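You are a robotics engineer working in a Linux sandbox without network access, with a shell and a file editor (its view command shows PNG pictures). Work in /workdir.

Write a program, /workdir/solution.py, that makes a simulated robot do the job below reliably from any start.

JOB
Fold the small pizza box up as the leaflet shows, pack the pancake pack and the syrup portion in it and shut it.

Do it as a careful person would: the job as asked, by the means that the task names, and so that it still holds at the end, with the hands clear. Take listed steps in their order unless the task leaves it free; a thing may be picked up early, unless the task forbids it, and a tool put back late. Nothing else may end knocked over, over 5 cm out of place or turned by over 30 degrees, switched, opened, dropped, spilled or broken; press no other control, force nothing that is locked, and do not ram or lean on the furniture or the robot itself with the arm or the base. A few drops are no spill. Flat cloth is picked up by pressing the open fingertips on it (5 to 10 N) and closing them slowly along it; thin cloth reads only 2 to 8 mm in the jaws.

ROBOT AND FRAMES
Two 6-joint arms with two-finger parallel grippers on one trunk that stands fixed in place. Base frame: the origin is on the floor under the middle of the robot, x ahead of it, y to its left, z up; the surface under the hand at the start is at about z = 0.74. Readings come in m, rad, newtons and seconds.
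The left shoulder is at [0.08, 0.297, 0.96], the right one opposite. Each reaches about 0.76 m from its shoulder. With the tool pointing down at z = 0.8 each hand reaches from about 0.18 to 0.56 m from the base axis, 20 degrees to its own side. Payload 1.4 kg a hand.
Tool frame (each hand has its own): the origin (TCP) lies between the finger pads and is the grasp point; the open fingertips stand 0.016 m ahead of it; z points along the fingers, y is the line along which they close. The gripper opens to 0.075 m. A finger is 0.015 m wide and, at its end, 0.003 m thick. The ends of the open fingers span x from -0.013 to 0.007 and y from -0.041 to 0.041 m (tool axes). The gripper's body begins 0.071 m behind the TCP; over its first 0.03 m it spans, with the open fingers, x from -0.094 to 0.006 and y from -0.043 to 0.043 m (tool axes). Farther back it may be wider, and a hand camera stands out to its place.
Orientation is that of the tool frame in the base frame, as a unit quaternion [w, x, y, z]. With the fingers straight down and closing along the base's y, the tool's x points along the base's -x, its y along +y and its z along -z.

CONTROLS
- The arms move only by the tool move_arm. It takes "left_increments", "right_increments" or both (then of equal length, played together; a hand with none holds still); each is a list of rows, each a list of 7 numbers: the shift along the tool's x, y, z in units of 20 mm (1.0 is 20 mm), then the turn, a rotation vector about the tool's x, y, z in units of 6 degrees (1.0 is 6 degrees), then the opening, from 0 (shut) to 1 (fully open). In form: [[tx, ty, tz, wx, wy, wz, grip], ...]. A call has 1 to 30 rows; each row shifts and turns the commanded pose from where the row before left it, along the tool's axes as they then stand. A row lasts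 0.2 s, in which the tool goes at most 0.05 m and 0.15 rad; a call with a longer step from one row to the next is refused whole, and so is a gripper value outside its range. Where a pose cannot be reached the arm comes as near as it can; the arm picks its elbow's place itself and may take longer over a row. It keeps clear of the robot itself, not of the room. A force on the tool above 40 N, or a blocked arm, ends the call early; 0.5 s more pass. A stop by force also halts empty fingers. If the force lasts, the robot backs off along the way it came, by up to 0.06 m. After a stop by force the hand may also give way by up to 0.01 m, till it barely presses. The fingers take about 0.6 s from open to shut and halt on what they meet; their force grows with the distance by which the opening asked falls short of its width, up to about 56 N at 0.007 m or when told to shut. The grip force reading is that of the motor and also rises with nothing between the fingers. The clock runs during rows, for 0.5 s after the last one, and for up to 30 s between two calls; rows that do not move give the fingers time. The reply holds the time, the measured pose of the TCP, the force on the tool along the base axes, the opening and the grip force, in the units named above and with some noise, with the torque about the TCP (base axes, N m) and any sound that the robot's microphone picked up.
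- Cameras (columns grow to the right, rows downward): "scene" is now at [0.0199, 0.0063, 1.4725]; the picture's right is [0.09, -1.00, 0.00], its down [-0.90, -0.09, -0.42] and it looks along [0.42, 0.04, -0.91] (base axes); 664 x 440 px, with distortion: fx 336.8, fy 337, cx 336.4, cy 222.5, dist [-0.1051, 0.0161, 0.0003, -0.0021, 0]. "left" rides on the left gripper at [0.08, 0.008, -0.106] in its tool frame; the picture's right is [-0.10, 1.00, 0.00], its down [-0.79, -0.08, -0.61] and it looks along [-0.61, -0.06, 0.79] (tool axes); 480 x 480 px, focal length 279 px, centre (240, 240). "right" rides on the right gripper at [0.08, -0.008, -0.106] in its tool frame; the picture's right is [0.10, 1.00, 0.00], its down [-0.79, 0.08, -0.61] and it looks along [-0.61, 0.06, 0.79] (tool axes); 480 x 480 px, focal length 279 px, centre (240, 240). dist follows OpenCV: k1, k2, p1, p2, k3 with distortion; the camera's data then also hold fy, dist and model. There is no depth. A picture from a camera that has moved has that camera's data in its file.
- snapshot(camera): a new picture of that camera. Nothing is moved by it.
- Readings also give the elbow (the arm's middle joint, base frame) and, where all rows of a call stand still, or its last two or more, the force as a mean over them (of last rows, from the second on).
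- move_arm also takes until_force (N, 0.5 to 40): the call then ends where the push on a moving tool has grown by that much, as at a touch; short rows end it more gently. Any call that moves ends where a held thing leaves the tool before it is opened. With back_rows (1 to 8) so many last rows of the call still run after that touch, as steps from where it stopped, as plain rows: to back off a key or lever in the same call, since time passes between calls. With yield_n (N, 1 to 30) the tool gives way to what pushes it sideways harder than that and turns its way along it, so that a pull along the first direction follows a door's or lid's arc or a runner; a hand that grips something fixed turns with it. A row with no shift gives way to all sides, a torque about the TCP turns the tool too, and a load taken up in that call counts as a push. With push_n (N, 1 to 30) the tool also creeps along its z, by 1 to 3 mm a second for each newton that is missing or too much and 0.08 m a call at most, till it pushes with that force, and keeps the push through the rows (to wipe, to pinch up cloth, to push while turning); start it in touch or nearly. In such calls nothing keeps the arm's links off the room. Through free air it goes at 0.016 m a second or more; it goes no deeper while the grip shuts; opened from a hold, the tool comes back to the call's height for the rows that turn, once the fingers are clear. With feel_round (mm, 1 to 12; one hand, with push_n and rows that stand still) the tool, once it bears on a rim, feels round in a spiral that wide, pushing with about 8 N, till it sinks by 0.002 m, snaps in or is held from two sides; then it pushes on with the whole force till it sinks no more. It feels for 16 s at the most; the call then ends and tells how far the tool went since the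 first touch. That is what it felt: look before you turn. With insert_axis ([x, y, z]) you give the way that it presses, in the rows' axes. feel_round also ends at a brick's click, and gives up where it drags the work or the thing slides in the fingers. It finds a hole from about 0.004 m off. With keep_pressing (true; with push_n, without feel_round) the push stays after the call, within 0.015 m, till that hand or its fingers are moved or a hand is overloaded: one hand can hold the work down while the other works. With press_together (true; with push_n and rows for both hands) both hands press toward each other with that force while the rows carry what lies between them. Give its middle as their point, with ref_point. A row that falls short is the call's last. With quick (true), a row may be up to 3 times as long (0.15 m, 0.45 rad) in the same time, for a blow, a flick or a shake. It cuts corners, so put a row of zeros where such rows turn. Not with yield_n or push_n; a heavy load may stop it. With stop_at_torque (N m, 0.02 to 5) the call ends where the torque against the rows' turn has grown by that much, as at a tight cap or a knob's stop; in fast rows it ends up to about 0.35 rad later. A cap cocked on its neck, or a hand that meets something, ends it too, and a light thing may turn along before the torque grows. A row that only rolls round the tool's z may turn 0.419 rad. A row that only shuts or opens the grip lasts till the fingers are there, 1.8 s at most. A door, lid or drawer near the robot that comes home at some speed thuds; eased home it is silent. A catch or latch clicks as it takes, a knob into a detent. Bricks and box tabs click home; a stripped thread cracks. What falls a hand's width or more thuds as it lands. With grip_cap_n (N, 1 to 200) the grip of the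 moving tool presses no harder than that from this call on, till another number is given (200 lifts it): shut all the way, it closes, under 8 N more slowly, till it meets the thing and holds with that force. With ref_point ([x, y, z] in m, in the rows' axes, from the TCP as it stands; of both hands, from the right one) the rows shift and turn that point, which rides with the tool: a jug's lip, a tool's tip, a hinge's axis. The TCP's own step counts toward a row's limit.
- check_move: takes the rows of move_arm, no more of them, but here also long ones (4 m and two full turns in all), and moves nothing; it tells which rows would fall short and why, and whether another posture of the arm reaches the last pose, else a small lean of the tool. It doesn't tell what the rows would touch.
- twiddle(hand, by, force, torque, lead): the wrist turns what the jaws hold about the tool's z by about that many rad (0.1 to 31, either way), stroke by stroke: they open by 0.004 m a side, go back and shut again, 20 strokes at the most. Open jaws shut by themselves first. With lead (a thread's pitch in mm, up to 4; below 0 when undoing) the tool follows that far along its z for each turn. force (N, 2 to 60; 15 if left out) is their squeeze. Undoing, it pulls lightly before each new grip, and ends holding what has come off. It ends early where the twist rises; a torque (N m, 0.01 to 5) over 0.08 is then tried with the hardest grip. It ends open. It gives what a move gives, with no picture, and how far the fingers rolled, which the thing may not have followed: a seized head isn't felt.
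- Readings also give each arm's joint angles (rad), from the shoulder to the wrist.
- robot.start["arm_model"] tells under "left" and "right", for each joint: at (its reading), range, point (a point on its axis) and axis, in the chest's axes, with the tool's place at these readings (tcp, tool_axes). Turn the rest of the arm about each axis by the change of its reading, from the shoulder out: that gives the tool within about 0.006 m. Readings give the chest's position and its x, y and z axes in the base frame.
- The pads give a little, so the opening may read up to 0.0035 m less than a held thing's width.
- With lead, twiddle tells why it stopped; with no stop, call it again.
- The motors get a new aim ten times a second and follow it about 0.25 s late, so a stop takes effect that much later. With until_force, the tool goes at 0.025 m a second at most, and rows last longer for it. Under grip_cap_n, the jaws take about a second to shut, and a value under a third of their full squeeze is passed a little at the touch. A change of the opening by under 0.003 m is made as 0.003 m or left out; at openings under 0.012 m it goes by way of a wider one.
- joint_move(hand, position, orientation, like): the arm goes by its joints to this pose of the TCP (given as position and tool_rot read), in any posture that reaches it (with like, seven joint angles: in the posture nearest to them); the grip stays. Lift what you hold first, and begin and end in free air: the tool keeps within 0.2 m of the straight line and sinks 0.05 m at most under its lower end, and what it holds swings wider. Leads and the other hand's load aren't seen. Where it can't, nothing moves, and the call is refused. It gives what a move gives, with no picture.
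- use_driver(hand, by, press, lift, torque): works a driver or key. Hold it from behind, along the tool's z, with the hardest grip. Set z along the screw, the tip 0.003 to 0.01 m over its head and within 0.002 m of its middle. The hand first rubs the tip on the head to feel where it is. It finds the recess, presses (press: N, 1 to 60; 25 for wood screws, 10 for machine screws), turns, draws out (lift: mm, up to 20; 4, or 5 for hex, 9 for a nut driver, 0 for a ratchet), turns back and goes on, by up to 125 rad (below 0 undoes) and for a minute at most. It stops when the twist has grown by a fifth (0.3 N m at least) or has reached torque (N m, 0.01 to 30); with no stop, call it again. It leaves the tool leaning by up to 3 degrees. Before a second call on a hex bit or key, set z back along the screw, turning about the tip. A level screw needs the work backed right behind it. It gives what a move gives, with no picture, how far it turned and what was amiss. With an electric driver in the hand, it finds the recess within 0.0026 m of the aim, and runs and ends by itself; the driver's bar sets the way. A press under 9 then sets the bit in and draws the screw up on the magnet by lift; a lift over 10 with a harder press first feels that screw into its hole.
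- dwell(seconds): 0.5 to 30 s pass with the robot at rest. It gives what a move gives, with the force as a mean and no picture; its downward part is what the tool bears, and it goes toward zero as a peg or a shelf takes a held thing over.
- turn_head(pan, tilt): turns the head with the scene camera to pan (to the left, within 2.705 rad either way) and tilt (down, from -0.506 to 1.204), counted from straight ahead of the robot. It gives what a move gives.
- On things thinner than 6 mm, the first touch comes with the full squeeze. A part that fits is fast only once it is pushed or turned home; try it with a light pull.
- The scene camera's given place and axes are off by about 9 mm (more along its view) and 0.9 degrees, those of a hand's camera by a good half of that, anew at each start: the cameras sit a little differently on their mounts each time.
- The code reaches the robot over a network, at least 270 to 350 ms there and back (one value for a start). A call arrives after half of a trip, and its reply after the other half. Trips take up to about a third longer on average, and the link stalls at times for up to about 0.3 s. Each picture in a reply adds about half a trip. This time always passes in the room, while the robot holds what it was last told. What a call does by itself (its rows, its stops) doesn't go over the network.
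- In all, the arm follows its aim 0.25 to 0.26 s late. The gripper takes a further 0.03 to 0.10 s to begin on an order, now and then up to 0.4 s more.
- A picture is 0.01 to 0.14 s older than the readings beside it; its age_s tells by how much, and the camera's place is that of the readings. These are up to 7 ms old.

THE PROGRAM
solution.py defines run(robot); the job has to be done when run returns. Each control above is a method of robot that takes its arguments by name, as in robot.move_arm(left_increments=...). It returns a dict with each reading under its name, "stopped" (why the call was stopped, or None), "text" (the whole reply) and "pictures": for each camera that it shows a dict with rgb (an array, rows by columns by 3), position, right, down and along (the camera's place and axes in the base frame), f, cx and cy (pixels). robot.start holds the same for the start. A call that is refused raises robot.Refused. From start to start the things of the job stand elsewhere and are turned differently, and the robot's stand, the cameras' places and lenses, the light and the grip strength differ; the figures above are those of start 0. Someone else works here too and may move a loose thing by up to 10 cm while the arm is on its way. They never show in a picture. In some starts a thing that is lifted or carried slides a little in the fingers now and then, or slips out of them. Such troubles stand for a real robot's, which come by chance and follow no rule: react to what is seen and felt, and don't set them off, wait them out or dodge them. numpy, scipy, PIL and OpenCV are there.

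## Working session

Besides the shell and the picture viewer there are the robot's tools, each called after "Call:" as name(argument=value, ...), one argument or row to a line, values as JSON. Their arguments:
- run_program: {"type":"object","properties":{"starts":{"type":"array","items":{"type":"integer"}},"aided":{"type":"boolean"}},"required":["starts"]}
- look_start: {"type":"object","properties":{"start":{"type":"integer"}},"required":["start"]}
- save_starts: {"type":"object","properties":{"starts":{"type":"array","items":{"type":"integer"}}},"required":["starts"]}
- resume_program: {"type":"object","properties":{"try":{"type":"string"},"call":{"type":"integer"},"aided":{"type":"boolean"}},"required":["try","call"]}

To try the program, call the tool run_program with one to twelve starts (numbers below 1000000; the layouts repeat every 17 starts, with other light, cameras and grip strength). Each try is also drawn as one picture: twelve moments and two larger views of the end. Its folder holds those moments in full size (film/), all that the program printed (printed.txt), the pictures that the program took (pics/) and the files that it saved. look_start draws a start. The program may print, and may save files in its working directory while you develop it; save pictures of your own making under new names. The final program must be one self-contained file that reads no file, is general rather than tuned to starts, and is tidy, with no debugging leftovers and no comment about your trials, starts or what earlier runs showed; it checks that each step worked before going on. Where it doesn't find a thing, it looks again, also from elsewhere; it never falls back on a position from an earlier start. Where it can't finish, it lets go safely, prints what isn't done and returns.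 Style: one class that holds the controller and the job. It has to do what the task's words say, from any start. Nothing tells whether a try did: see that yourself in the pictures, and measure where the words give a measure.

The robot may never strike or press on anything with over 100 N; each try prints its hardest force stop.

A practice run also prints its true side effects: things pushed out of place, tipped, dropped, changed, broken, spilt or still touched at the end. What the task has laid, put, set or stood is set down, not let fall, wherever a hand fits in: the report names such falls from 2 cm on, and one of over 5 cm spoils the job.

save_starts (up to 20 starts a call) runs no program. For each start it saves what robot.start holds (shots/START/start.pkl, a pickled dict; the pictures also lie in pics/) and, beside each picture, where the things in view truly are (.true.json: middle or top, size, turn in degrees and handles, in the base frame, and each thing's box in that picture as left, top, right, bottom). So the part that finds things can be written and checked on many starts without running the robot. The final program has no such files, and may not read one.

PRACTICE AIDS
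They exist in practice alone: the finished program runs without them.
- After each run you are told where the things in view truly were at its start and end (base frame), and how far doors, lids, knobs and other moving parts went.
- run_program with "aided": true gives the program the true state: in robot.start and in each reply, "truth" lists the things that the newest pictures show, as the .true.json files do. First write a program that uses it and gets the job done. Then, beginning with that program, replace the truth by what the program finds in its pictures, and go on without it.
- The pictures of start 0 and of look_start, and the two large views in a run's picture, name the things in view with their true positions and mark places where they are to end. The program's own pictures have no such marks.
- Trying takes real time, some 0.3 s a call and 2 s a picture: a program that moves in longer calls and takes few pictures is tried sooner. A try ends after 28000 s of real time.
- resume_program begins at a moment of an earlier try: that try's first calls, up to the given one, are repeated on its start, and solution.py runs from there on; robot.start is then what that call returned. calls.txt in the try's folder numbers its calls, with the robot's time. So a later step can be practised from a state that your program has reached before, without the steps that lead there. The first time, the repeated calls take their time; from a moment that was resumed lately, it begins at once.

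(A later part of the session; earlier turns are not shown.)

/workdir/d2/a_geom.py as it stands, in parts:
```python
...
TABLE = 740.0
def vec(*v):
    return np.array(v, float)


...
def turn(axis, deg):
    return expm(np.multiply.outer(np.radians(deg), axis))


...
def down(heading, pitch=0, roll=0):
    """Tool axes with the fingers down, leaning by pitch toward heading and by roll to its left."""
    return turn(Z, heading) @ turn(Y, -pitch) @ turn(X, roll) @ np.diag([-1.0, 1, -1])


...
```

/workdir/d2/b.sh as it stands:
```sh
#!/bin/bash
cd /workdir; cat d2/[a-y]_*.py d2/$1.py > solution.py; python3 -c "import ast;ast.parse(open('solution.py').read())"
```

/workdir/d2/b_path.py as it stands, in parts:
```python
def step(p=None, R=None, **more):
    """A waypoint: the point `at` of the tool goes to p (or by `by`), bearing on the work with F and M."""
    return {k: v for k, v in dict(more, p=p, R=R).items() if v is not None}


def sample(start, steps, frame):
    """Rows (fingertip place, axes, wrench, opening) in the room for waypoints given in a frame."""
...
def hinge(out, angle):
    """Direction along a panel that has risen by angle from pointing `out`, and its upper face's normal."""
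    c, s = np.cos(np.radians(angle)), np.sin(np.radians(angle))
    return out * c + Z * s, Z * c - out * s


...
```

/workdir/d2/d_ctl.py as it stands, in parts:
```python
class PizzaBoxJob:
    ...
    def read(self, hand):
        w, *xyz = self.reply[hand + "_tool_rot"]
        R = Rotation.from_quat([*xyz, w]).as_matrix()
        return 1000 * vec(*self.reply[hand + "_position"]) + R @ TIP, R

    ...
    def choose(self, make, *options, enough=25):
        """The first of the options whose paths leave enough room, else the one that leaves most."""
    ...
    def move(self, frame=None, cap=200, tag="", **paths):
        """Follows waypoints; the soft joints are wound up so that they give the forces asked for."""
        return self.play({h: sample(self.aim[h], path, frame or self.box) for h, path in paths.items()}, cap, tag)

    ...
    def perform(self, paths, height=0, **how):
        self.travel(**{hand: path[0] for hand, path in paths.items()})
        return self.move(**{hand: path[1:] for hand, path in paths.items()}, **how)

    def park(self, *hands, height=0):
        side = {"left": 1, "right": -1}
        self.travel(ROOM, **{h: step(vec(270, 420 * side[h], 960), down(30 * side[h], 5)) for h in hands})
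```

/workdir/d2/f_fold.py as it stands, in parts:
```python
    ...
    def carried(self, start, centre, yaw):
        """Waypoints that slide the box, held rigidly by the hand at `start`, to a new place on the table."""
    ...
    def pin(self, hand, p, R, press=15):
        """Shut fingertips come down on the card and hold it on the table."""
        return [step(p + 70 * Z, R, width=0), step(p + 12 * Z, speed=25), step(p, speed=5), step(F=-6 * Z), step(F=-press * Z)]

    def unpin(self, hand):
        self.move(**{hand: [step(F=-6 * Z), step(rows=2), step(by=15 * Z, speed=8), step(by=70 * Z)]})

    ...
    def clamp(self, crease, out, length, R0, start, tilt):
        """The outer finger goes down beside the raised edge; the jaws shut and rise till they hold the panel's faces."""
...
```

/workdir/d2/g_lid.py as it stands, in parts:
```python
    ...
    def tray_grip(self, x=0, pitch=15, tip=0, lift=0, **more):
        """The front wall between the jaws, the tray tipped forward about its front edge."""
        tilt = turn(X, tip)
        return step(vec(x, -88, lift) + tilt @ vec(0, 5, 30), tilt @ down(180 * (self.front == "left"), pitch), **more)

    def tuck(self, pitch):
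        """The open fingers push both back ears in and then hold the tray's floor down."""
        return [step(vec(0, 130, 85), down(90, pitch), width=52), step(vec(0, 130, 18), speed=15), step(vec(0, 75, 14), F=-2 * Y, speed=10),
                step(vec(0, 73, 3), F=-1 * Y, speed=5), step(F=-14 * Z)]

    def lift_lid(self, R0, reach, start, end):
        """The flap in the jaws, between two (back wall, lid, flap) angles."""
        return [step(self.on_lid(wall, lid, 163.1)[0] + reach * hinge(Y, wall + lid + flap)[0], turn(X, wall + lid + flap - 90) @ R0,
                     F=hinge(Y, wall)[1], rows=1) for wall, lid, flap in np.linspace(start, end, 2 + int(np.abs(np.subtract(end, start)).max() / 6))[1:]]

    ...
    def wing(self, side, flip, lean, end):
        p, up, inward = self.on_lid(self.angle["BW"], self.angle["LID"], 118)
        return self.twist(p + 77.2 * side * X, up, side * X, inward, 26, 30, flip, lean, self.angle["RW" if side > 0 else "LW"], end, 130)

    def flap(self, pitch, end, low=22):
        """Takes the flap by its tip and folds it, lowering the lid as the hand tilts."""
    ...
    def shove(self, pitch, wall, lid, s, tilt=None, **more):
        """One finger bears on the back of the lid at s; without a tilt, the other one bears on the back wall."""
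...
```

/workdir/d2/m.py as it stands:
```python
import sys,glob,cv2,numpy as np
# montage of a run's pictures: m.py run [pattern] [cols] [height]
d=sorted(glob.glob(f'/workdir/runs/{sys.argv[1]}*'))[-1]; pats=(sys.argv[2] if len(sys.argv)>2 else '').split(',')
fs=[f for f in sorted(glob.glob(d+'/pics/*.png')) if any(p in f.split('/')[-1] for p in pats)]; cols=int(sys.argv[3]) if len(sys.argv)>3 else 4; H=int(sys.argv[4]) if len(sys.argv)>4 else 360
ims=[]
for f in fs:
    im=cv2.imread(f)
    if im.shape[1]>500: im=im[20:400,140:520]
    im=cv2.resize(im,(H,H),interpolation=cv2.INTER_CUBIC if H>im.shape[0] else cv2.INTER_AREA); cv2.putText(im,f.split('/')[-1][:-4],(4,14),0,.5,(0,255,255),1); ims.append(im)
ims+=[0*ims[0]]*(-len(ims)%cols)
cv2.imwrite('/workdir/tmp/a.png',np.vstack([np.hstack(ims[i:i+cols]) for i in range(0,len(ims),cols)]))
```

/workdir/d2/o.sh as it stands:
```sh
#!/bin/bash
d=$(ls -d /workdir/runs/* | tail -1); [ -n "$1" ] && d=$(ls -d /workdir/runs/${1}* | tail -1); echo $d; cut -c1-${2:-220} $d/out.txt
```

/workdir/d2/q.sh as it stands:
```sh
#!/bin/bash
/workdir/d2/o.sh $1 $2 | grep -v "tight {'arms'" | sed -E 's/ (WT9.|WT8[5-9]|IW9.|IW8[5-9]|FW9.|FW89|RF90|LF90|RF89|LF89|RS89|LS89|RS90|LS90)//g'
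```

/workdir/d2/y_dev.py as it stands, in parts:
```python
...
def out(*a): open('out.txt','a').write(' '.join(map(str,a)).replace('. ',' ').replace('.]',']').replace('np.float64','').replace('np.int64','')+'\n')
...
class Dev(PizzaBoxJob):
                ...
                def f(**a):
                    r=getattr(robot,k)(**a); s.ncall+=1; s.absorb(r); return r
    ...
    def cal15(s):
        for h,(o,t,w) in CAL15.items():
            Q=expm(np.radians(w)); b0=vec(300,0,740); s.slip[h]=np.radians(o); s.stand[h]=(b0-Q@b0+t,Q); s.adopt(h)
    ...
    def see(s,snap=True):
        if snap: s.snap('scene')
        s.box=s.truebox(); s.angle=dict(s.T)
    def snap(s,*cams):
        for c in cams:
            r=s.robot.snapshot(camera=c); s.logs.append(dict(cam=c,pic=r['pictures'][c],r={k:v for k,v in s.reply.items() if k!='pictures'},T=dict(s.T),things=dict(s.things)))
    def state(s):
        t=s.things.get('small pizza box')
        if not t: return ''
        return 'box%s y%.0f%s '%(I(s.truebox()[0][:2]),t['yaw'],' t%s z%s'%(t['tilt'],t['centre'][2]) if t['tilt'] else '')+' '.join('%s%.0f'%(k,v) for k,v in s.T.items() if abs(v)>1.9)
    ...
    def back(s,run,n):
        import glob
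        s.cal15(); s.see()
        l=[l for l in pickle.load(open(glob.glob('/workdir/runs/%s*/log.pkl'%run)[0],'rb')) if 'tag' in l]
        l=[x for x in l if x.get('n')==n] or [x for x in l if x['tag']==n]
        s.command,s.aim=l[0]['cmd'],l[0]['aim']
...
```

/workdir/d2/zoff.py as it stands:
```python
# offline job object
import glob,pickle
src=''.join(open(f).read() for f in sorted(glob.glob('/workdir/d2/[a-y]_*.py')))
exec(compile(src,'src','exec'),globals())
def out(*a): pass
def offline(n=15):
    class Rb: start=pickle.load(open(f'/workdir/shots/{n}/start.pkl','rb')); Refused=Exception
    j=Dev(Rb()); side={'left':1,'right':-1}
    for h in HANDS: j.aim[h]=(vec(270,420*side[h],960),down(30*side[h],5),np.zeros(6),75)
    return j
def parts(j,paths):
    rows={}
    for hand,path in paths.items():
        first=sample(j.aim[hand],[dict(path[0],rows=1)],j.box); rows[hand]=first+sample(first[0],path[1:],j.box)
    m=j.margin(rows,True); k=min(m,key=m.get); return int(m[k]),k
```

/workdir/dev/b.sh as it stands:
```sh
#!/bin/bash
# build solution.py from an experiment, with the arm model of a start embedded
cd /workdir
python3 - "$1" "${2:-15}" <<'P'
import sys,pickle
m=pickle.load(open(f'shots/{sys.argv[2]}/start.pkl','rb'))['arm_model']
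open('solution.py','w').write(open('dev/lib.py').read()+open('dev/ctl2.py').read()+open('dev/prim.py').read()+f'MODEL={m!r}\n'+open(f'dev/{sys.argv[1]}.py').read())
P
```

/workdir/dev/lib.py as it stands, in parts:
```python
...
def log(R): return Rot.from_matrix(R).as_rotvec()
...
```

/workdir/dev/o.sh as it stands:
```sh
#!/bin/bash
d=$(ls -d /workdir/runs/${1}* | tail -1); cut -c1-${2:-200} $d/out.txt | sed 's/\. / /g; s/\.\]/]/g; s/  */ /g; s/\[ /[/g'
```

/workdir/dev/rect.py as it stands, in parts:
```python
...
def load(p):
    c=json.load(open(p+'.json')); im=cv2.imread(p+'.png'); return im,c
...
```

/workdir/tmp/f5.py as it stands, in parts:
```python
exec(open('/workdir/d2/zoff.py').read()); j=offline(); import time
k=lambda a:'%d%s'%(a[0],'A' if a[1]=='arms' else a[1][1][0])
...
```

View /workdir/tmp/a.png

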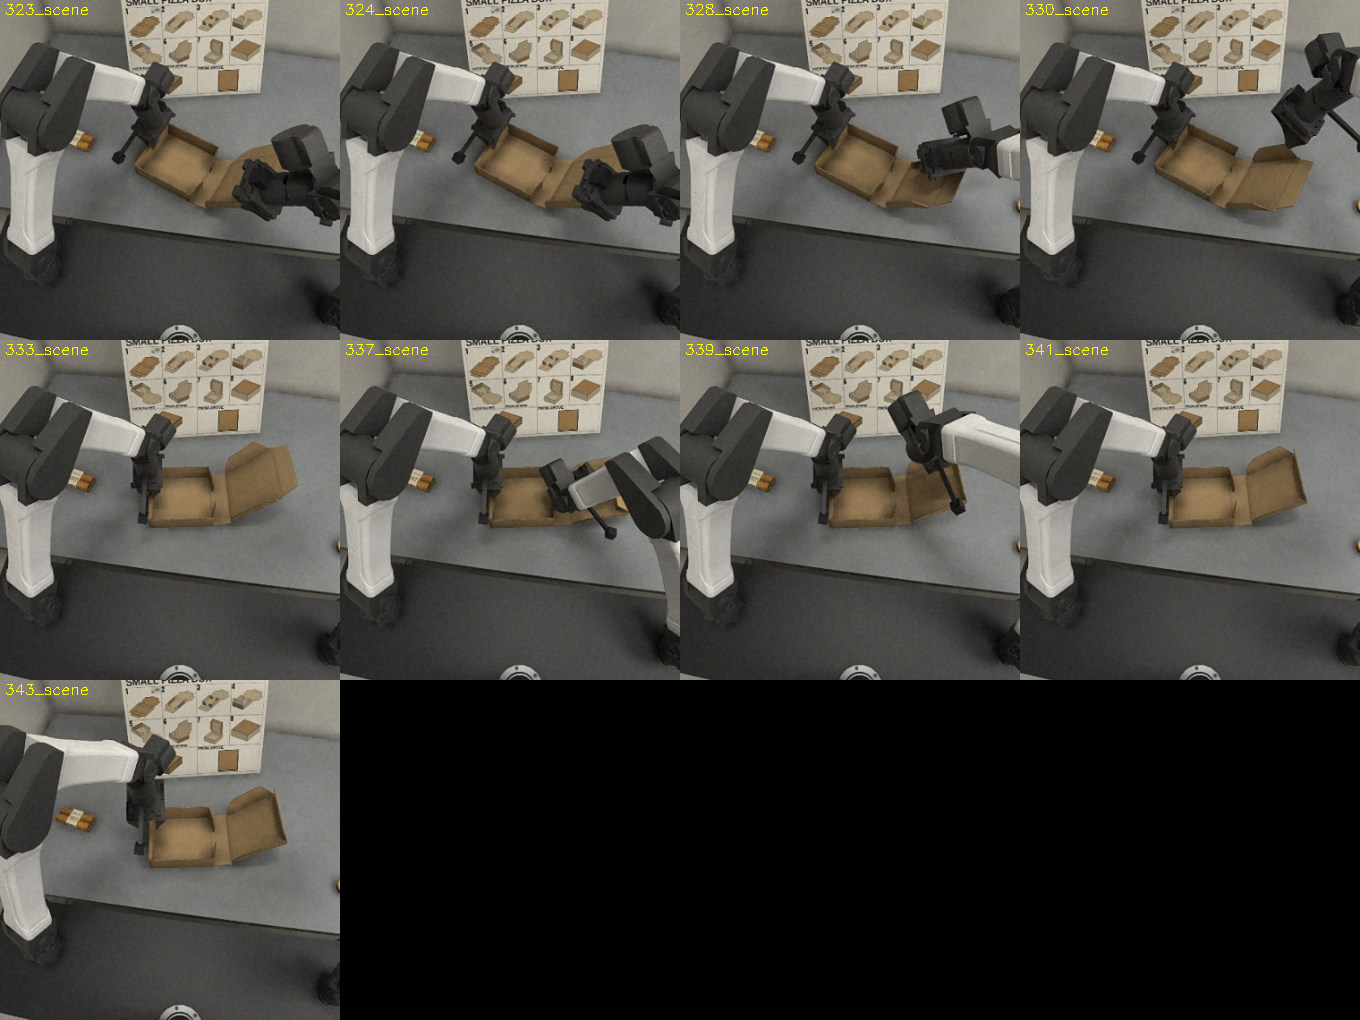

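```bash
cd /workdir; cat > d2/e16.py <<'E'
def experiment(j):
    j.cal15(); j.unsure={'left','right'}; j.see()
    j.perform({'left':j.pin('left',vec(0,-84,56),turn(X,35)@down(180,10),12)},tag='hold'); j.see(False)
    P=20; first=j.shove(P,10,32,145,18)
    j.perform({'right':[dict(first,p=first['p']+vec(0,30,-22)),dict(first,speed=10)]},tag='touch')
    for a in ((25,33,130,30),(45,35,105,42),(65,35,80,42),(80,30,60,40)):
        j.move(tag='shove',right=[j.shove(P,*a,speed=15,F=1.5*hinge(Y,a[0]+a[1])[1])]); j.see()
    for lid in (22,30,36,42,50,60,70):
        j.move(tag='V%d'%lid,right=[j.shove(P,90,lid,50,speed=8,F=2.5*hinge(Y,90+lid)[1]-1*Y),step(F=2.5*hinge(Y,90+lid)[1]-1*Y,rows=1)]); j.see()
E
d2/b.sh e16
```

```text
(no output)
```

Call:
resume_program(
  try="061_start15",
  call=282,
  aided=true,
)

```text
start 15: the program ran to its end; ended at 852 s after 31 calls; force stops 0; side effects: pancake box roll is still touched; pancake box lid is still touched; picture: runs/062_start15/film.png
truly, at the start (base frame, m): small pizza box middle [0.366, 0.077, 0.741], turned -177.0 degrees; pancake pack middle [0.451, 0.386, 0.751], turned 76.0 degrees; small pizza box inside top [0.366, 0.075, 0.743], turned -177.0 degrees; syrup portion middle [0.339, -0.407, 0.749], turned 131.0 degrees; small pizza box lid flap middle [0.384, -0.244, 0.741], turned to 0.0 degrees (shut 90.0, open 0.0); small pizza box right lid wing middle [0.282, -0.151, 0.741], turned to 0.0 degrees (shut 90.0, open 0.0); small pizza box inner wall middle [0.356, 0.246, 0.741], turned to -0.0 degrees (shut 90.0, open 0.0); small pizza box wall top middle [0.358, 0.218, 0.741], turned to -0.0 degrees (shut 90.0, open 0.0); small pizza box lid middle [0.378, -0.142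, 0.741], turned to 0.0 degrees (shut 90.0, open 0.0); small pizza box right front ear middle [0.252, 0.183, 0.741], turned to -0.0 degrees (shut 90.0, open 0.0); small pizza box front wall middle [0.359, 0.189, 0.741], turned to -0.0 degrees (shut 90.0, open 0.0); small pizza box left lid wing middle [0.475, -0.14, 0.741], turned to 0.0 degrees (shut 90.0, open 0.0)
truly, at the end (base frame, m): small pizza box middle [0.422, 0.062, 0.741], turned -170.0 degrees; pancake pack middle [0.451, 0.386, 0.751], turned 76.0 degrees; small pizza box inside top [0.422, 0.06, 0.743], turned -170.0 degrees; syrup portion middle [0.339, -0.407, 0.749], turned 131.0 degrees; small pizza box wall top middle [0.407, 0.144, 0.793], turned to 84.2 degrees (shut 90.0, open 0.0); small pizza box lid middle [0.434, -0.009, 0.808], turned to 123.3 degrees (shut 90.0, open 0.0); small pizza box front wall middle [0.406, 0.147, 0.767], turned to 89.5 degrees (shut 90.0, open 0.0); small pizza box inner wall middle [0.407, 0.14, 0.768], turned to 95.0 degrees (shut 90.0, open 0.0); small pizza box right front ear middle [0.355, 0.135, 0.767], turned to 89.6 degrees (shut 90.0, open 0.0); small pizza box lid flap middle [0.42, 0.071, 0.847], turned to 74.9 degrees (shut 90.0, open 0.0); small pizza box left back ear middle [0.49, -0.015, 0.767], turned to 80.9 degrees (shut 90.0, open 0.0); small pizza box right lid wing middle [0.34, -0.017, 0.803], turned to 29.0 degrees (shut 90.0, open 0.0); small pizza box back wall middle [0.441, -0.047, 0.749], turned to 17.9 degrees (shut 90.0, open 0.0); small pizza box left lid wing middle [0.526, 0.017, 0.803], turned to 28.9 degrees (shut 90.0, open 0.0); small pizza box right side middle [0.341, 0.047, 0.767], turned to 89.4 degrees (shut 90.0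, open 0.0); small pizza box left side middle [0.502, 0.076, 0.767], turned to 89.3 degrees (shut 90.0, open 0.0)
truly, parts that move: small pizza box lid flap turns from 90 (shut) to 0 (open) degrees: 0 at the start, -3.3 to 138.9 on the way, 74.9 at the end; small pizza box right lid wing turns from 90 (shut) to 0 (open) degrees: 0 at the start, 0 to 73.6 on the way, 29 at the end; small pizza box inner wall turns from 90 (shut) to 0 (open) degrees: -0 at the start, -0 to 95.4 on the way, 95 at the end; small pizza box wall top turns from 90 (shut) to 0 (open) degrees: -0 at the start, -0 to 85.1 on the way, 84.2 at the end; small pizza box lid turns from 90 (shut) to 0 (open) degrees: 0 at the start, 0 to 123.3 on the way, 123.3 at the end; small pizza box right front ear turns from 90 (shut) to 0 (open) degrees: -0 at the start, -0 to 89.6 on the way, 89.6 at the end; small pizza box front wall turns from 90 (shut) to 0 (open) degrees: -0 at the start, -0 to 89.6 on the way, 89.5 at the end; small pizza box left lid wing turns from 90 (shut) to 0 (open) degrees: 0 at the start, 0 to 137.5 on the way, 28.9 at the end
```

```bash
cd /workdir; d2/q.sh; python3 d2/m.py 062 scene 6 220
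```

```text
/workdir/runs/062_start15
hold[5] l[2 -86 53] e[2 -2 -3] F[0 1 -11] | box[421 61] y-170 RB78 LB77 WT84 BW10 LID31 RW74 LW74 
touch[9] r[0 248 102] e[0 1 -3] F[1 -1 0] | box[421 61] y-170 RB78 LB77 WT84 BW10 LID31 RW74 LW74 FL75 
shove[10] r[2 201 135] e[2 -4 3] F[3 -2 1] | box[421 61] y-170 RB78 LB77 WT84 BW16 LID46 RW74 LW74 FL75 
shove[12] r[2 140 143] e[2 -4 2] F[2 -1 0] | box[421 61] y-170 RB78 LB77 WT84 BW16 LID72 RW74 LW74 FL75 
shove[14] r[0 94 132] e[0 -3 5] F[1 -1 -1] | box[421 61] y-170 RB78 LB78 WT84 BW18 LID92 RW74 LW74 FL75 
shove[16] r[0 74 115] e[0 -4 6] F[0 0 -2] | box[421 61] y-170 RB78 LB78 WT84 BW18 LID104 RW71 LW71 FL75 
V22[18] r[2 75 97] e[2 -5 28] F[-3 -4 -8] w63/0 r[-3 2 3] | box[421 61] y-170 RB78 LB78 WT84 BW17 LID120 RW45 LW45 FL75 
V30[20] r[2 72 96] e[2 -4 27] F[-2 -3 -7] w63/0 r[-4 2 3] | box[421 61] y-170 RB78 LB78 WT84 BW17 LID121 RW44 LW43 FL75 
V36[22] r[2 69 95] e[2 -5 27] F[-2 -4 -9] w63/0 r[-4 1 3] | box[421 61] y-170 RB78 LB78 WT84 BW17 LID121 RW42 LW42 FL75 
V42[24] r[1 66 93] e[1 -6 28] F[-2 -4 -8] w63/0 r[-5 1 2] | box[421 61] y-170 RB78 LB78 WT84 BW17 LID122 RW40 LW40 FL75 
V50[26] r[0 63 89] e[0 -6 26] F[-3 -5 -10] w60/0 r[-5 0 2] | box[421 61] y-170 RB78 LB78 WT84 BW17 LID122 RW39 LW38 FL75 
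V60[28] r[0 60 86] e[0 -6 27] F[-4 -4 -8] w60/0 r[-4 0 1] | box[421 62] y-170 RB78 LB78 WT84 BW17 LID122 RW37 LW36 FL75 
V70[30] r[-1 56 82] e[-1 -8 26] F[-3 -3 -8] w57/2 r[-4 0 1] | box[422 62] y-170 RB78 LB81 WT84 BW18 LID123 RW29 LW29 FL75 
```

```bash
cd /workdir; cat > d2/e16.py <<'E'
def experiment(j):
    j.back('062','touch'); j.unpin('left')
    j.perform({'left':j.tuck(22)},tag='tuck'); P=20
    for a in ((20,33,135,26),(33,33,125,32)):
        j.move(tag='shove',right=[j.shove(P,*a,speed=15,F=1.*hinge(Y,a[0]+a[1])[1])]); j.see()
    j.move(tag='off',left=[step(rows=3),step(vec(0,80,25),speed=8),step(vec(0,76,70),speed=10),step(vec(0,30,110))]); j.see(False)
    j.perform({'left':j.pin('left',vec(0,-84,56),turn(X,35)@down(180,10),12)},tag='hold'); j.see(False)
    for a in ((45,35,105,42),(65,35,80,42),(80,30,60,40)):
        j.move(tag='shove',right=[j.shove(P,*a,speed=15,F=1.5*hinge(Y,a[0]+a[1])[1])]); j.see()
    for lid in (22,30,36,42,50,60,70):
        j.move(tag='V%d'%lid,right=[j.shove(P,90,lid,50,speed=8,F=2.5*hinge(Y,90+lid)[1]-1*Y),step(F=2.5*hinge(Y,90+lid)[1]-1*Y,rows=1)]); j.see()
E
d2/b.sh e16
```

```text
(no output)
```

Call:
resume_program(
  try="062_start15",
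  call=291,
  aided=true,
)

```text
start 15: the program ran to its end; ended at 880 s after 31 calls; force stops 0; side effects: pancake box roll is still touched; picture: runs/063_start15/film.png
truly, at the start (base frame, m): small pizza box middle [0.366, 0.077, 0.741], turned -177.0 degrees; pancake pack middle [0.451, 0.386, 0.751], turned 76.0 degrees; small pizza box inside top [0.366, 0.075, 0.743], turned -177.0 degrees; syrup portion middle [0.339, -0.407, 0.749], turned 131.0 degrees; small pizza box lid flap middle [0.384, -0.244, 0.741], turned to 0.0 degrees (shut 90.0, open 0.0); small pizza box right lid wing middle [0.282, -0.151, 0.741], turned to 0.0 degrees (shut 90.0, open 0.0); small pizza box inner wall middle [0.356, 0.246, 0.741], turned to -0.0 degrees (shut 90.0, open 0.0); small pizza box wall top middle [0.358, 0.218, 0.741], turned to -0.0 degrees (shut 90.0, open 0.0); small pizza box lid middle [0.378, -0.142, 0.741], turned to 0.0 degrees (shut 90.0, open 0.0); small pizza box right front ear middle [0.252, 0.183, 0.741], turned to -0.0 degrees (shut 90.0, open 0.0); small pizza box front wall middle [0.359, 0.189, 0.741], turned to -0.0 degrees (shut 90.0, open 0.0); small pizza box left lid wing middle [0.475, -0.14, 0.741], turned to 0.0 degrees (shut 90.0, open 0.0)
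truly, at the end (base frame, m): small pizza box middle [0.41, 0.129, 0.741], turned -170.0 degrees; pancake pack middle [0.451, 0.386, 0.751], turned 76.0 degrees; small pizza box inside top [0.41, 0.127, 0.743], turned -170.0 degrees; small pizza box wall top middle [0.396, 0.211, 0.793], turned to 84.2 degrees (shut 90.0, open 0.0); small pizza box front wall middle [0.396, 0.215, 0.767], turned to 89.5 degrees (shut 90.0, open 0.0); small pizza box inner wall middle [0.397, 0.208, 0.768], turned to 94.9 degrees (shut 90.0, open 0.0); small pizza box right back ear middle [0.371, 0.032, 0.767], turned to 78.4 degrees (shut 90.0, open 0.0); small pizza box right front ear middle [0.344, 0.203, 0.768], turned to 89.6 degrees (shut 90.0, open 0.0); small pizza box back wall middle [0.429, 0.018, 0.742], turned to 1.8 degrees (shut 90.0, open 0.0); small pizza box left back ear middle [0.478, 0.05, 0.768], turned to 77.0 degrees (shut 90.0, open 0.0); small pizza box right side middle [0.329, 0.116, 0.767], turned to 89.0 degrees (shut 90.0, open 0.0); small pizza box left side middle [0.491, 0.143, 0.767], turned to 88.9 degrees (shut 90.0, open 0.0); small pizza box lid middle [0.445, -0.081, 0.774], turned to 20.6 degrees (shut 90.0, open 0.0); small pizza box right lid wing middle [0.363, -0.091, 0.793], turned to 73.4 degrees (shut 90.0, open 0.0); small pizza box left lid wing middle [0.526, -0.063, 0.793], turned to 73.9 degrees (shut 90.0, open 0.0); small pizza box lid flap middle [0.457, -0.153, 0.826], turned to 73.9 degrees (shut 90.0, open 0.0)
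truly, parts that move: small pizza box lid flap turns from 90 (shut) to 0 (open) degrees: 0 at the start, 0 to 75.3 on the way, 73.9 at the end; small pizza box right lid wing turns from 90 (shut) to 0 (open) degrees: 0 at the start, 0 to 73.5 on the way, 73.4 at the end; small pizza box inner wall turns from 90 (shut) to 0 (open) degrees: -0 at the start, -0 to 95 on the way, 94.9 at the end; small pizza box wall top turns from 90 (shut) to 0 (open) degrees: -0 at the start, -0 to 84.2 on the way, 84.2 at the end; small pizza box lid turns from 90 (shut) to 0 (open) degrees: 0 at the start, 0 to 35.1 on the way, 20.6 at the end; small pizza box right front ear turns from 90 (shut) to 0 (open) degrees: -0 at the start, -0 to 89.6 on the way, 89.6 at the end; small pizza box front wall turns from 90 (shut) to 0 (open) degrees: -0 at the start, -0 to 89.5 on the way, 89.5 at the end; small pizza box left lid wing turns from 90 (shut) to 0 (open) degrees: 0 at the start, 0 to 74 on the way, 73.9 at the end
```

```bash
cd /workdir; d2/q.sh; python3 d2/m.py 063 scene 6 220
```

```text
/workdir/runs/063_start15
tuck[4] l[3 69 4] e[3 -4 1] F[-1 0 -15] w52/0 | box[413 102] y-170 RB91 LB91 WT84 LID29 RW74 LW74 FL75 
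shove[5] r[0 217 128] e[0 -1 3] F[1 -1 1] | box[413 102] y-170 RB91 LB91 WT84 LID35 RW74 LW74 FL75 
shove[7] r[2 178 144] e[2 -4 2] F[-2 0 0] | box[413 102] y-170 RB91 LB90 WT84 LID30 RW74 LW74 FL75 
off[9] l[0 32 109] e[0 2 -1] F[2 -2 0] w52/0 | box[410 129] y-171 RB78 LB77 WT84 BW4 LID29 RW74 LW74 FL75 
hold[11] l[1 -87 53] e[1 -3 -3] F[1 -1 -10] | box[410 129] y-170 RB78 LB77 WT84 BW4 LID29 RW74 LW74 FL75 
shove[12] r[3 137 143] e[3 -7 3] F[0 -1 1] | box[410 129] y-170 RB78 LB77 WT84 BW4 LID29 RW74 LW74 FL75 
shove[14] r[4 92 129] e[4 -5 2] F[-1 -1 -1] | box[410 129] y-170 RB78 LB77 WT84 BW4 LID29 RW74 LW74 FL75 
shove[16] r[3 73 112] e[3 -4 3] F[0 0 -1] | box[410 129] y-170 RB78 LB77 WT84 BW4 LID29 RW74 LW74 FL75 
V22[18] r[5 72 70] e[5 -8 0] F[0 0 0] w63/0 | box[410 129] y-170 RB78 LB77 WT84 LID21 RW74 LW74 FL75 
V30[20] r[8 71 62] e[8 -6 -6] F[0 1 0] w63/0 | box[410 129] y-170 RB78 LB77 WT84 LID20 RW74 LW74 FL75 
V36[22] r[9 68 60] e[9 -6 -7] F[0 0 1] w63/0 | box[410 129] y-170 RB78 LB77 WT84 LID20 RW74 LW74 FL75 
V42[24] r[9 66 59] e[9 -6 -7] F[1 0 0] w63/0 | box[410 129] y-170 RB78 LB77 WT84 LID21 RW74 LW74 FL75 
V50[26] r[9 65 55] e[9 -4 -8] F[0 1 1] w60/0 | box[410 129] y-170 RB78 LB77 WT84 LID21 RW74 LW74 FL75 
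V60[28] r[9 64 49] e[9 -3 -10] F[0 0 -1] w60/0 | box[410 129] y-170 RB78 LB77 WT84 LID21 RW73 LW74 FL75 
V70[30] r[8 63 48] e[8 -2 -8] F[1 0 1] w57/0 | box[410 129] y-170 RB78 LB77 WT84 LID21 RW73 LW74 FL75 
```

```bash
cd /workdir; python3 - <<'E'
s=open('/workdir/d2/g_lid.py').read()
s=s.replace("def lift_lid(self, R0, reach, start, end):","def lift_lid(self, R0, reach, start, end, pull=0):").replace("F=hinge(Y, wall)[1], rows=1) for","F=hinge(Y, wall)[1] + pull * hinge(Y, wall + lid)[0], rows=1) for")
open('/workdir/d2/g_lid.py','w').write(s)
E
cat > d2/e14.py <<'E'
def carry(j,c,yaw):
    j.move(tag='carry',cap=20,left=j.carried(j.tray_grip(),c,yaw)); j.see(False)
def experiment(j):
    j.back('061','travel'); j.cal15()
    import glob
    l=[x for x in pickle.load(open(glob.glob('/workdir/runs/057*/log.pkl')[0],'rb')) if x.get('tag')=='raise'][0]; j.command,j.aim=l['cmd'],l['aim']
    h='right'; o=vec(0,300.7,0); R0=down(180,20); a=21
    path,r=j.clamp(o,Y,42.3,R0,a,32)
    j.move(tag='brace',cap=25,left=[j.tray_grip(M=-400*X,F=-8*Z+3*Y,rows=3)])
    j.move(tag='raise',right=j.lift_lid(R0,r,(60,10,-5),(92,8,-14),1.5)); j.see()
    j.move(tag='raise',right=j.lift_lid(R0,r,(92,8,-14),(92,10,-14),3)*3); j.see(); j.snap('left')
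    j.move(tag='leave',right=j.lift_lid(R0,r,(92,8,-10),(48,3,5))+[step(width=40,rows=3),step(by=45*hinge(Y,60)[0])]); j.see(False)
    j.move(tag='ease',cap=20,left=[j.tray_grip(rows=3)])
    j.park('right'); j.see(); out(j.state())
    carry(j,(410,70),153); j.see()
    for side in (1,-1):
        take,fold,leave=j.wing(side,*j.choose(lambda *o:{'right':sum(j.wing(side,*o),[])},(1,-1),(20,10),(138,120)))
        j.perform({'right':take},tag='take'); j.move(tag='fold',right=fold); j.move(tag='leave',right=leave); j.see()
    j.park('right')
    carry(j,(420,60),190); j.see()
    take,fold,leave=j.flap(*j.choose(lambda *o:{'right':sum(j.flap(*o),[])},(35,45),(136,125,115),(30,)))
    j.perform({'right':take},tag='take'); j.move(tag='fold',right=fold); j.snap('left'); j.move(tag='leave',right=leave); j.see()
    j.park('right'); j.see(); out(j.state())
E
d2/b.sh e14
```

```text
(no output)
```

Call:
resume_program(
  try="057_start15",
  call=242,
  aided=true,
)

```text
start 15: the program ran to its end; ended at 800 s after 39 calls; force stops 0; side effects: pancake box front is still touched; pancake box inner is still touched; picture: runs/064_start15/film.png
truly, at the start (base frame, m): small pizza box middle [0.366, 0.077, 0.741], turned -177.0 degrees; pancake pack middle [0.451, 0.386, 0.751], turned 76.0 degrees; small pizza box inside top [0.366, 0.075, 0.743], turned -177.0 degrees; syrup portion middle [0.339, -0.407, 0.749], turned 131.0 degrees; small pizza box lid flap middle [0.384, -0.244, 0.741], turned to 0.0 degrees (shut 90.0, open 0.0); small pizza box right lid wing middle [0.282, -0.151, 0.741], turned to 0.0 degrees (shut 90.0, open 0.0); small pizza box inner wall middle [0.356, 0.246, 0.741], turned to -0.0 degrees (shut 90.0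, open 0.0); small pizza box wall top middle [0.358, 0.218, 0.741], turned to -0.0 degrees (shut 90.0, open 0.0); small pizza box lid middle [0.378, -0.142, 0.741], turned to 0.0 degrees (shut 90.0, open 0.0); small pizza box right front ear middle [0.252, 0.183, 0.741], turned to -0.0 degrees (shut 90.0, open 0.0); small pizza box front wall middle [0.359, 0.189, 0.741], turned to -0.0 degrees (shut 90.0, open 0.0); small pizza box left lid wing middle [0.475, -0.14, 0.741], turned to 0.0 degrees (shut 90.0, open 0.0)
truly, at the end (base frame, m): small pizza box middle [0.422, 0.059, 0.741], turned -170.0 degrees; pancake pack middle [0.451, 0.386, 0.751], turned 76.0 degrees; small pizza box inside top [0.422, 0.058, 0.743], turned -170.0 degrees; syrup portion middle [0.339, -0.407, 0.749], turned 131.0 degrees; small pizza box wall top middle [0.407, 0.142, 0.793], turned to 89.2 degrees (shut 90.0, open 0.0); small pizza box inner wall middle [0.408, 0.138, 0.767], turned to 91.3 degrees (shut 90.0, open 0.0); small pizza box front wall middle [0.407, 0.145, 0.767], turned to 89.5 degrees (shut 90.0, open 0.0); small pizza box right front ear middle [0.356, 0.132, 0.767], turned to 89.6 degrees (shut 90.0, open 0.0); small pizza box right side middle [0.341, 0.045, 0.767], turned to 89.1 degrees (shut 90.0, open 0.0); small pizza box left side middle [0.503, 0.074, 0.767], turned to 89.1 degrees (shut 90.0, open 0.0); small pizza box right back ear middle [0.385, -0.036, 0.767], turned to 81.7 degrees (shut 90.0, open 0.0); small pizza box left back ear middle [0.49, -0.017, 0.767], turned to 81.7 degrees (shut 90.0, open 0.0); small pizza box back wall middle [0.442, -0.049, 0.752], turned to 23.3 degrees (shut 90.0, open 0.0); small pizza box lid middle [0.458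, -0.141, 0.803], turned to 7.5 degrees (shut 90.0, open 0.0); small pizza box left lid wing middle [0.539, -0.12, 0.821], turned to 72.4 degrees (shut 90.0, open 0.0); small pizza box right lid wing middle [0.363, -0.161, 0.805], turned to 0.3 degrees (shut 90.0, open 0.0)
truly, parts that move: small pizza box lid flap turns from 90 (shut) to 0 (open) degrees: 0 at the start, -17.1 to 135.2 on the way, 75.1 at the end; small pizza box right lid wing turns from 90 (shut) to 0 (open) degrees: 0 at the start, 0 to 0.4 on the way, 0.3 at the end; small pizza box inner wall turns from 90 (shut) to 0 (open) degrees: -0 at the start, -0 to 91.3 on the way, 91.3 at the end; small pizza box wall top turns from 90 (shut) to 0 (open) degrees: -0 at the start, -0 to 89.4 on the way, 89.2 at the end; small pizza box lid turns from 90 (shut) to 0 (open) degrees: 0 at the start, 0 to 18.2 on the way, 7.5 at the end; small pizza box right front ear turns from 90 (shut) to 0 (open) degrees: -0 at the start, -0 to 90 on the way, 89.6 at the end; small pizza box front wall turns from 90 (shut) to 0 (open) degrees: -0 at the start, -0 to 90.4 on the way, 89.5 at the end; small pizza box left lid wing turns from 90 (shut) to 0 (open) degrees: 0 at the start, 0 to 137.4 on the way, 72.4 at the end
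```

```bash
cd /workdir; d2/q.sh
```

```text
/workdir/runs/064_start15
brace[2] l[1 -82 29] e[1 1 -1] F[1 2 -7] w9/24 | box[395 85] y-175 t1 z0.743 RB87 LID17 FL-6 
raise[3] r[-1 61 242] e[-1 3 3] F[0 -3 1] w2/58 | box[394 84] y-176 t2 z0.744 RB87 BW82 LID18 FL-16 
  tight {'r joints': 2}
raise[5] r[-5 51 247] e[-5 -1 8] F[5 3 -1] w2/58 | box[393 83] y-176 t1 z0.743 RB87 LB89 BW84 LID18 FL-17 
leave[8] r[0 261 225] e[0 0 -2] F[0 1 1] w40/0 | box[394 82] y-176 RB87 LB84 BW34 LID8 
ease[9] l[0 -84 30] e[0 -1 0] F[1 -1 0] w9/24 | box[394 83] y-176 RB87 LB84 BW34 LID8 
box[394 83] y-176 RB84 LB84 BW34 LID8
carry[12] l[-57 -59 29] e[1 -1 -1] F[0 1 -1] w9/24 | box[409 72] y154 RB84 LB84 BW33 LID8 
  # choose ((-3.3558689162629207), (-1, 10, 138))
  tight {'r joints': 3}
  tight {'r joints': 1, 'r plate': -3}
take[16] r[109 248 133] e[6 29 27] F[-1 0 0] w36/0 | box[409 71] y154 RB84 LB84 BW33 LID8 [('right hand out of reach, ', "row 1 (row 1: the arm would meet the robot's body; short by 0.0
  tight {'r joints': 9, 'r plate': 7}
fold[17] r[109 248 131] e[51 40 12] F[0 0 0] r[0 105 89] | box[409 71] y154 RB84 LB84 BW33 LID8 [('right hand out of reach, ', "row 1 (row 1: the arm would meet the robot's body; short 
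leave[19] r[79 235 157] e[-3 3 -3] F[-1 1 1] w26/0 | box[409 71] y154 RB84 LB84 BW33 LID8 
  # choose ((55.22517965975585), (1, 20, 138))
take[24] r[-104 219 108] e[-1 0 2] F[0 1 -1] w2/58 | box[409 71] y154 RB84 LB84 BW32 LID8 
fold[25] r[-57 209 118] e[1 1 0] F[1 -2 -1] w2/58 | box[410 72] y154 RB84 LB84 BW30 LID11 LW137 
leave[26] r[-82 226 162] e[0 0 -2] F[0 1 0] w26/0 | box[409 72] y154 RB84 LB84 BW31 LID8 LW72 
carry[29] l[32 -63 30] e[-2 -2 0] F[3 1 -3] w9/24 | box[422 61] y-170 RB84 LB84 BW31 LID7 LW72 
  # choose ((31.54814409946387), (35, 136, 30))
take[32] r[0 276 144] e[0 0 2] F[1 -1 -1] w2/58 | box[422 61] y-170 RB84 LB84 BW31 LID8 LW72 
fold[34] r[-3 251 109] e[-3 -2 1] F[0 1 0] w2/58 | box[423 59] y-170 RB84 LB84 BW22 LID7 LW72 FL135 
leave[36] r[1 242 171] e[1 1 -3] F[0 -1 1] w30/0 | box[422 59] y-170 RB82 LB84 BW22 LID8 LW72 FL75 
box[422 59] y-170 RB82 LB82 BW23 LID8 LW72 FL75
```

```bash
cd /workdir; cat > tmp/f4.py <<'E'
exec(open('/workdir/d2/zoff.py').read()); j=offline()
k=lambda a:'%d%s'%(a[0],'A' if a[1]=='arms' else a[1][1][0])
def best(f,*opts):
    b=max(((parts(j,{'right':f(*o)}),o) for o in itertools.product(*opts)),key=lambda t:t[0][0]); return k(b[0])+str(b[1]).replace(' ','')
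for BW,LID in ((33,8),(33,17)):
 j.angle=dict(BW=BW,LID=LID,RW=0,LW=0,FL=0)
 for c in ((410,70),(410,130),(450,130),(360,130)):
  r=[]
  for yaw in (135,150,162):
    j.box=(vec(*c,TABLE),turn(Z,yaw))
    g=j.tray_grip(); j.aim['left']=sample(j.aim['left'],[dict(g,rows=1)],j.box)[0]
    r+=[yaw]+[best(lambda f,l:sum(j.wing(side,f,l,135),[]),(1,-1),(0,10,20,30)) for side in (1,-1)]
  print(BW+LID,c,*r)
E
python3 tmp/f4.py
```

```text
41 (410, 70) 135 -1p(-1,10) 80p(1,30) 150 -1p(-1,10) 78j(1,20) 162 -12j(-1,10) 78j(1,10)
41 (410, 130) 135 -1p(-1,10) 80p(1,30) 150 -1p(-1,10) 94j(1,20) 162 9p(-1,0) 101j(1,10)
41 (450, 130) 135 -1p(-1,10) 101j(1,20) 150 9p(-1,0) 103j(1,10) 162 12p(-1,0) 97j(1,10)
41 (360, 130) 135 -1p(-1,10) 52p(1,30) 150 -1p(-1,10) 82p(1,20) 162 -1p(-1,0) 82j(1,10)
50 (410, 70) 135 26p(-1,0) 104p(1,20) 150 31p(-1,0) 101j(1,10) 162 20j(-1,10) 75j(1,10)
50 (410, 130) 135 26p(-1,0) 103j(1,20) 150 31p(-1,0) 121j(1,10) 162 37p(-1,0) 96j(1,10)
50 (450, 130) 135 30p(-1,0) 109j(1,10) 150 37p(-1,0) 128j(1,0) 162 24p(-1,10) 87j(1,0)
50 (360, 130) 135 26p(-1,0) 76p(1,30) 150 26p(-1,0) 102j(1,20) 162 27p(-1,0) 114j(1,10)
```

```bash
cd /workdir; cat > d2/e14.py <<'E'
def carry(j,c,yaw):
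    j.move(tag='carry',cap=20,left=j.carried(j.tray_grip(),c,yaw)); j.see(False)
def experiment(j):
    j.back('064',5)
    h='right'; o=vec(0,300.7,0); R0=down(180,20); a=21
    path,r=j.clamp(o,Y,42.3,R0,a,32)
    j.move(tag='crease',right=j.lift_lid(R0,r,(92,8,-14),(66,40,-14))); j.see()
    j.move(tag='leave',right=j.lift_lid(R0,r,(66,40,-14),(36,18,3))+[step(width=40,rows=3),step(by=45*hinge(Y,60)[0])]); j.see(False)
    j.move(cap=20,left=[j.tray_grip(rows=3)])
    j.park('right')
    carry(j,(415,110),152); j.see()
    for side in (1,-1):
        take,fold,leave=j.wing(side,*j.choose(lambda *o:{'right':sum(j.wing(side,*o),[])},(1,-1),(20,10,0),(138,120),enough=18))
        j.perform({'right':take}); j.move(tag='fold',right=fold); j.move(right=leave); j.see()
    j.park('right')
    carry(j,(420,60),190); j.see()
    take,fold,leave=j.flap(*j.choose(lambda *o:{'right':sum(j.flap(*o),[])},(35,45),(130,122,115),(38,)))
    j.perform({'right':take}); j.move(tag='fold',right=fold); j.snap('left'); j.move(tag='leave',right=leave); j.see()
    j.park('right'); j.see(); out(j.state())
    j.move(left=[step(width=40,rows=3),step(by=60*Z)])
    j.perform({'left':j.pin('left',vec(0,-84,56),turn(X,35)@down(180,10),12)},tag='hold'); j.see(False)
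    P=20; first=j.shove(P,j.angle['BW'],j.angle['LID'],145,18)
    j.perform({'right':[dict(first,p=first['p']+vec(0,30,-22)),dict(first,speed=10)]},tag='touch')
    for a in ((45,20,130,30),(65,20,105,42),(80,22,80,42),(85,28,60,40)):
        j.move(tag='shove',right=[j.shove(P,*a,speed=15,F=1.5*hinge(Y,a[0]+a[1])[1])]); j.see()
    for lid in (25,32,38,44,52,60,70):
        j.move(tag='V%d'%lid,right=[j.shove(P,90,lid,50,speed=8,F=2.5*hinge(Y,90+lid)[1]-1*Y),step(F=2.5*hinge(Y,90+lid)[1]-1*Y,rows=1)]); j.see()
E
d2/b.sh e14
```

```text
(no output)
```

Call:
resume_program(
  try="064_start15",
  call=247,
  aided=true,
)

```text
start 15: the program ran to its end; ended at 840 s after 61 calls; force stops 0; side effects: pancake box roll is still touched; pancake box lid is still touched; picture: runs/065_start15/film.png
truly, at the start (base frame, m): small pizza box middle [0.366, 0.077, 0.741], turned -177.0 degrees; pancake pack middle [0.451, 0.386, 0.751], turned 76.0 degrees; small pizza box inside top [0.366, 0.075, 0.743], turned -177.0 degrees; syrup portion middle [0.339, -0.407, 0.749], turned 131.0 degrees; small pizza box lid flap middle [0.384, -0.244, 0.741], turned to 0.0 degrees (shut 90.0, open 0.0); small pizza box right lid wing middle [0.282, -0.151, 0.741], turned to 0.0 degrees (shut 90.0, open 0.0); small pizza box inner wall middle [0.356, 0.246, 0.741], turned to -0.0 degrees (shut 90.0, open 0.0); small pizza box wall top middle [0.358, 0.218, 0.741], turned to -0.0 degrees (shut 90.0, open 0.0); small pizza box lid middle [0.378, -0.142, 0.741], turned to 0.0 degrees (shut 90.0, open 0.0); small pizza box right front ear middle [0.252, 0.183, 0.741], turned to -0.0 degrees (shut 90.0, open 0.0); small pizza box front wall middle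 [0.359, 0.189, 0.741], turned to -0.0 degrees (shut 90.0, open 0.0); small pizza box left lid wing middle [0.475, -0.14, 0.741], turned to 0.0 degrees (shut 90.0, open 0.0)
truly, at the end (base frame, m): small pizza box middle [0.421, 0.064, 0.741], turned -169.0 degrees; pancake pack middle [0.451, 0.386, 0.751], turned 76.0 degrees; small pizza box inside top [0.421, 0.062, 0.743], turned -169.0 degrees; syrup portion middle [0.339, -0.407, 0.749], turned 131.0 degrees; small pizza box wall top middle [0.406, 0.146, 0.793], turned to 87.8 degrees (shut 90.0, open 0.0); small pizza box lid middle [0.433, -0.002, 0.809], turned to 121.5 degrees (shut 90.0, open 0.0); small pizza box front wall middle [0.405, 0.149, 0.767], turned to 89.5 degrees (shut 90.0, open 0.0); small pizza box inner wall middle [0.407, 0.142, 0.768], turned to 91.4 degrees (shut 90.0, open 0.0); small pizza box right front ear middle [0.354, 0.136, 0.767], turned to 89.6 degrees (shut 90.0, open 0.0); small pizza box lid flap middle [0.418, 0.08, 0.844], turned to 70.2 degrees (shut 90.0, open 0.0); small pizza box left back ear middle [0.49, -0.012, 0.767], turned to 82.8 degrees (shut 90.0, open 0.0); small pizza box back wall middle [0.441, -0.044, 0.751], turned to 23.0 degrees (shut 90.0, open 0.0); small pizza box right lid wing middle [0.338, -0.012, 0.805], turned to 22.4 degrees (shut 90.0, open 0.0); small pizza box left lid wing middle [0.528, 0.018, 0.811], turned to 0.3 degrees (shut 90.0, open 0.0); small pizza box right side middle [0.341, 0.049, 0.767], turned to 89.4 degrees (shut 90.0, open 0.0); small pizza box left side middle [0.502, 0.079, 0.767], turned to 89.1 degrees (shut 90.0, open 0.0)
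truly, parts that move: small pizza box lid flap turns from 90 (shut) to 0 (open) degrees: 0 at the start, -17.1 to 127.4 on the way, 70.2 at the end; small pizza box right lid wing turns from 90 (shut) to 0 (open) degrees: 0 at the start, 0 to 62.4 on the way, 22.4 at the end; small pizza box inner wall turns from 90 (shut) to 0 (open) degrees: -0 at the start, -0 to 91.5 on the way, 91.4 at the end; small pizza box wall top turns from 90 (shut) to 0 (open) degrees: -0 at the start, -0 to 89.4 on the way, 87.8 at the end; small pizza box lid turns from 90 (shut) to 0 (open) degrees: 0 at the start, 0 to 121.5 on the way, 121.5 at the end; small pizza box right front ear turns from 90 (shut) to 0 (open) degrees: -0 at the start, -0 to 90 on the way, 89.6 at the end; small pizza box front wall turns from 90 (shut) to 0 (open) degrees: -0 at the start, -0 to 90.4 on the way, 89.5 at the end; small pizza box left lid wing turns from 90 (shut) to 0 (open) degrees: 0 at the start, 0 to 0.4 on the way, 0.3 at the end
```

```bash
cd /workdir; d2/q.sh
```

```text
/workdir/runs/065_start15
  tight {'r joints': -1}
crease[2] r[-6 56 244] e[-6 -5 12] F[1 -1 -4] w2/58 r[-3 2 0] | box[393 83] y-177 LB89 BW83 LID20 FL-13 
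leave[4] r[0 260 223] e[0 0 -2] F[-2 1 2] w40/0 | box[393 82] y-176 LB84 BW34 LID9 FL3 
carry[7] l[-65 -97 29] e[3 0 -1] F[-2 1 -1] w9/24 | box[412 108] y152 LB84 BW34 LID8 FL3 
  # choose ((7.677203791910728), (-1, 0, 138))
[11] r[104 233 126] e[1 16 17] F[0 0 -1] w36/0 | box[412 108] y152 RB84 LB84 BW34 LID8 FL3 [('right hand out of reach, ', "row 2 (row 2: the arm would meet the robot's body; short by 0.
  tight {'r plate': 7}
fold[12] r[104 233 124] e[46 28 3] F[-2 0 0] w2/58 r[0 102 92] | box[412 108] y152 RB84 LB84 BW34 LID9 FL3 [('right hand out of reach, ', "row 1 (row 1: the arm would meet the robot's b
  tight {'r plate': 7}
  # choose ((84.05655155346071), (1, 20, 138))
fold[20] r[-58 202 122] e[-1 -1 -1] F[0 0 0] | box[417 113] y152 RB78 LB77 BW34 LID10 RW62 FL3 
carry[24] l[22 -23 30] e[-1 -3 0] F[0 1 -2] w9/24 | box[422 63] y-170 RB78 LB77 BW14 LID10 RW62 FL3 
  # choose ((39.62118244378545), (45, 130, 38))
fold[29] r[-4 236 131] e[-4 -2 0] F[0 1 1] w2/58 | box[423 59] y-169 t1 z0.743 RB78 LB77 BW17 LID22 RW62 FL127 
leave[31] r[1 284 125] e[1 0 -3] F[-1 0 0] w30/0 | box[422 61] y-170 RB78 LB77 BW17 LID9 RW62 FL71 
box[422 61] y-170 RB78 LB77 BW12 LID9 RW62 FL71
hold[37] l[3 -86 53] e[3 -2 -3] F[0 0 -11] | box[422 61] y-170 RB78 LB77 BW12 LID9 RW62 FL71 
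touch[39] r[0 274 59] e[0 1 -3] F[2 -1 0] | box[422 61] y-170 RB78 LB77 BW12 LID9 RW62 FL71 
shove[40] r[0 179 154] e[0 -1 0] F[0 -1 0] | box[422 62] y-170 t10 z0.756 RB78 LB77 BW17 LID38 RW62 FL70 
shove[42] r[1 120 150] e[1 -1 -2] F[1 0 0] | box[422 62] y-170 t10 z0.757 RB79 LB77 BW19 LID67 RW62 FL70 
shove[44] r[-2 79 135] e[-2 -3 4] F[0 -2 0] | box[422 62] y-169 t10 z0.757 RB80 LB80 BW21 LID92 RW62 FL70 
shove[46] r[-1 68 112] e[-1 -2 3] F[-1 -1 -1] | box[422 61] y-170 t7 z0.751 RB80 LB81 BW22 LID106 RW62 FL70 
V25[48] r[0 68 96] e[0 -10 27] F[0 -1 -5] w62/0 r[-3 3 3] | box[421 64] y-170 RB80 LB81 BW22 LID120 RW36 FL70 
V32[50] r[0 68 94] e[0 -8 26] F[-1 -2 -5] w62/0 r[-4 2 3] | box[421 64] y-170 RB80 LB81 BW22 LID121 RW30 FL70 
V38[52] r[-1 65 92] e[-1 -8 26] F[-1 -4 -7] w62/0 r[-4 2 3] | box[421 64] y-170 RB80 LB81 BW22 LID121 RW27 FL70 
V44[54] r[-1 63 91] e[-1 -9 26] F[-2 -3 -7] w62/0 r[-4 1 3] | box[421 64] y-170 RB80 LB81 BW22 LID121 RW26 FL70 
V52[56] r[-2 59 89] e[-2 -9 26] F[-2 -3 -8] w62/0 r[-5 1 2] | box[421 64] y-170 RB80 LB82 BW22 LID122 RW25 FL70 
V60[58] r[-2 57 85] e[-2 -10 26] F[-2 -3 -9] w59/0 r[-5 1 2] | box[421 64] y-170 RB80 LB82 BW23 LID121 RW24 FL70 
V70[60] r[-3 53 82] e[-3 -11 26] F[-2 -4 -8] w59/0 r[-4 0 1] | box[421 64] y-169 RB80 LB83 BW23 LID121 RW22 FL70 
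```

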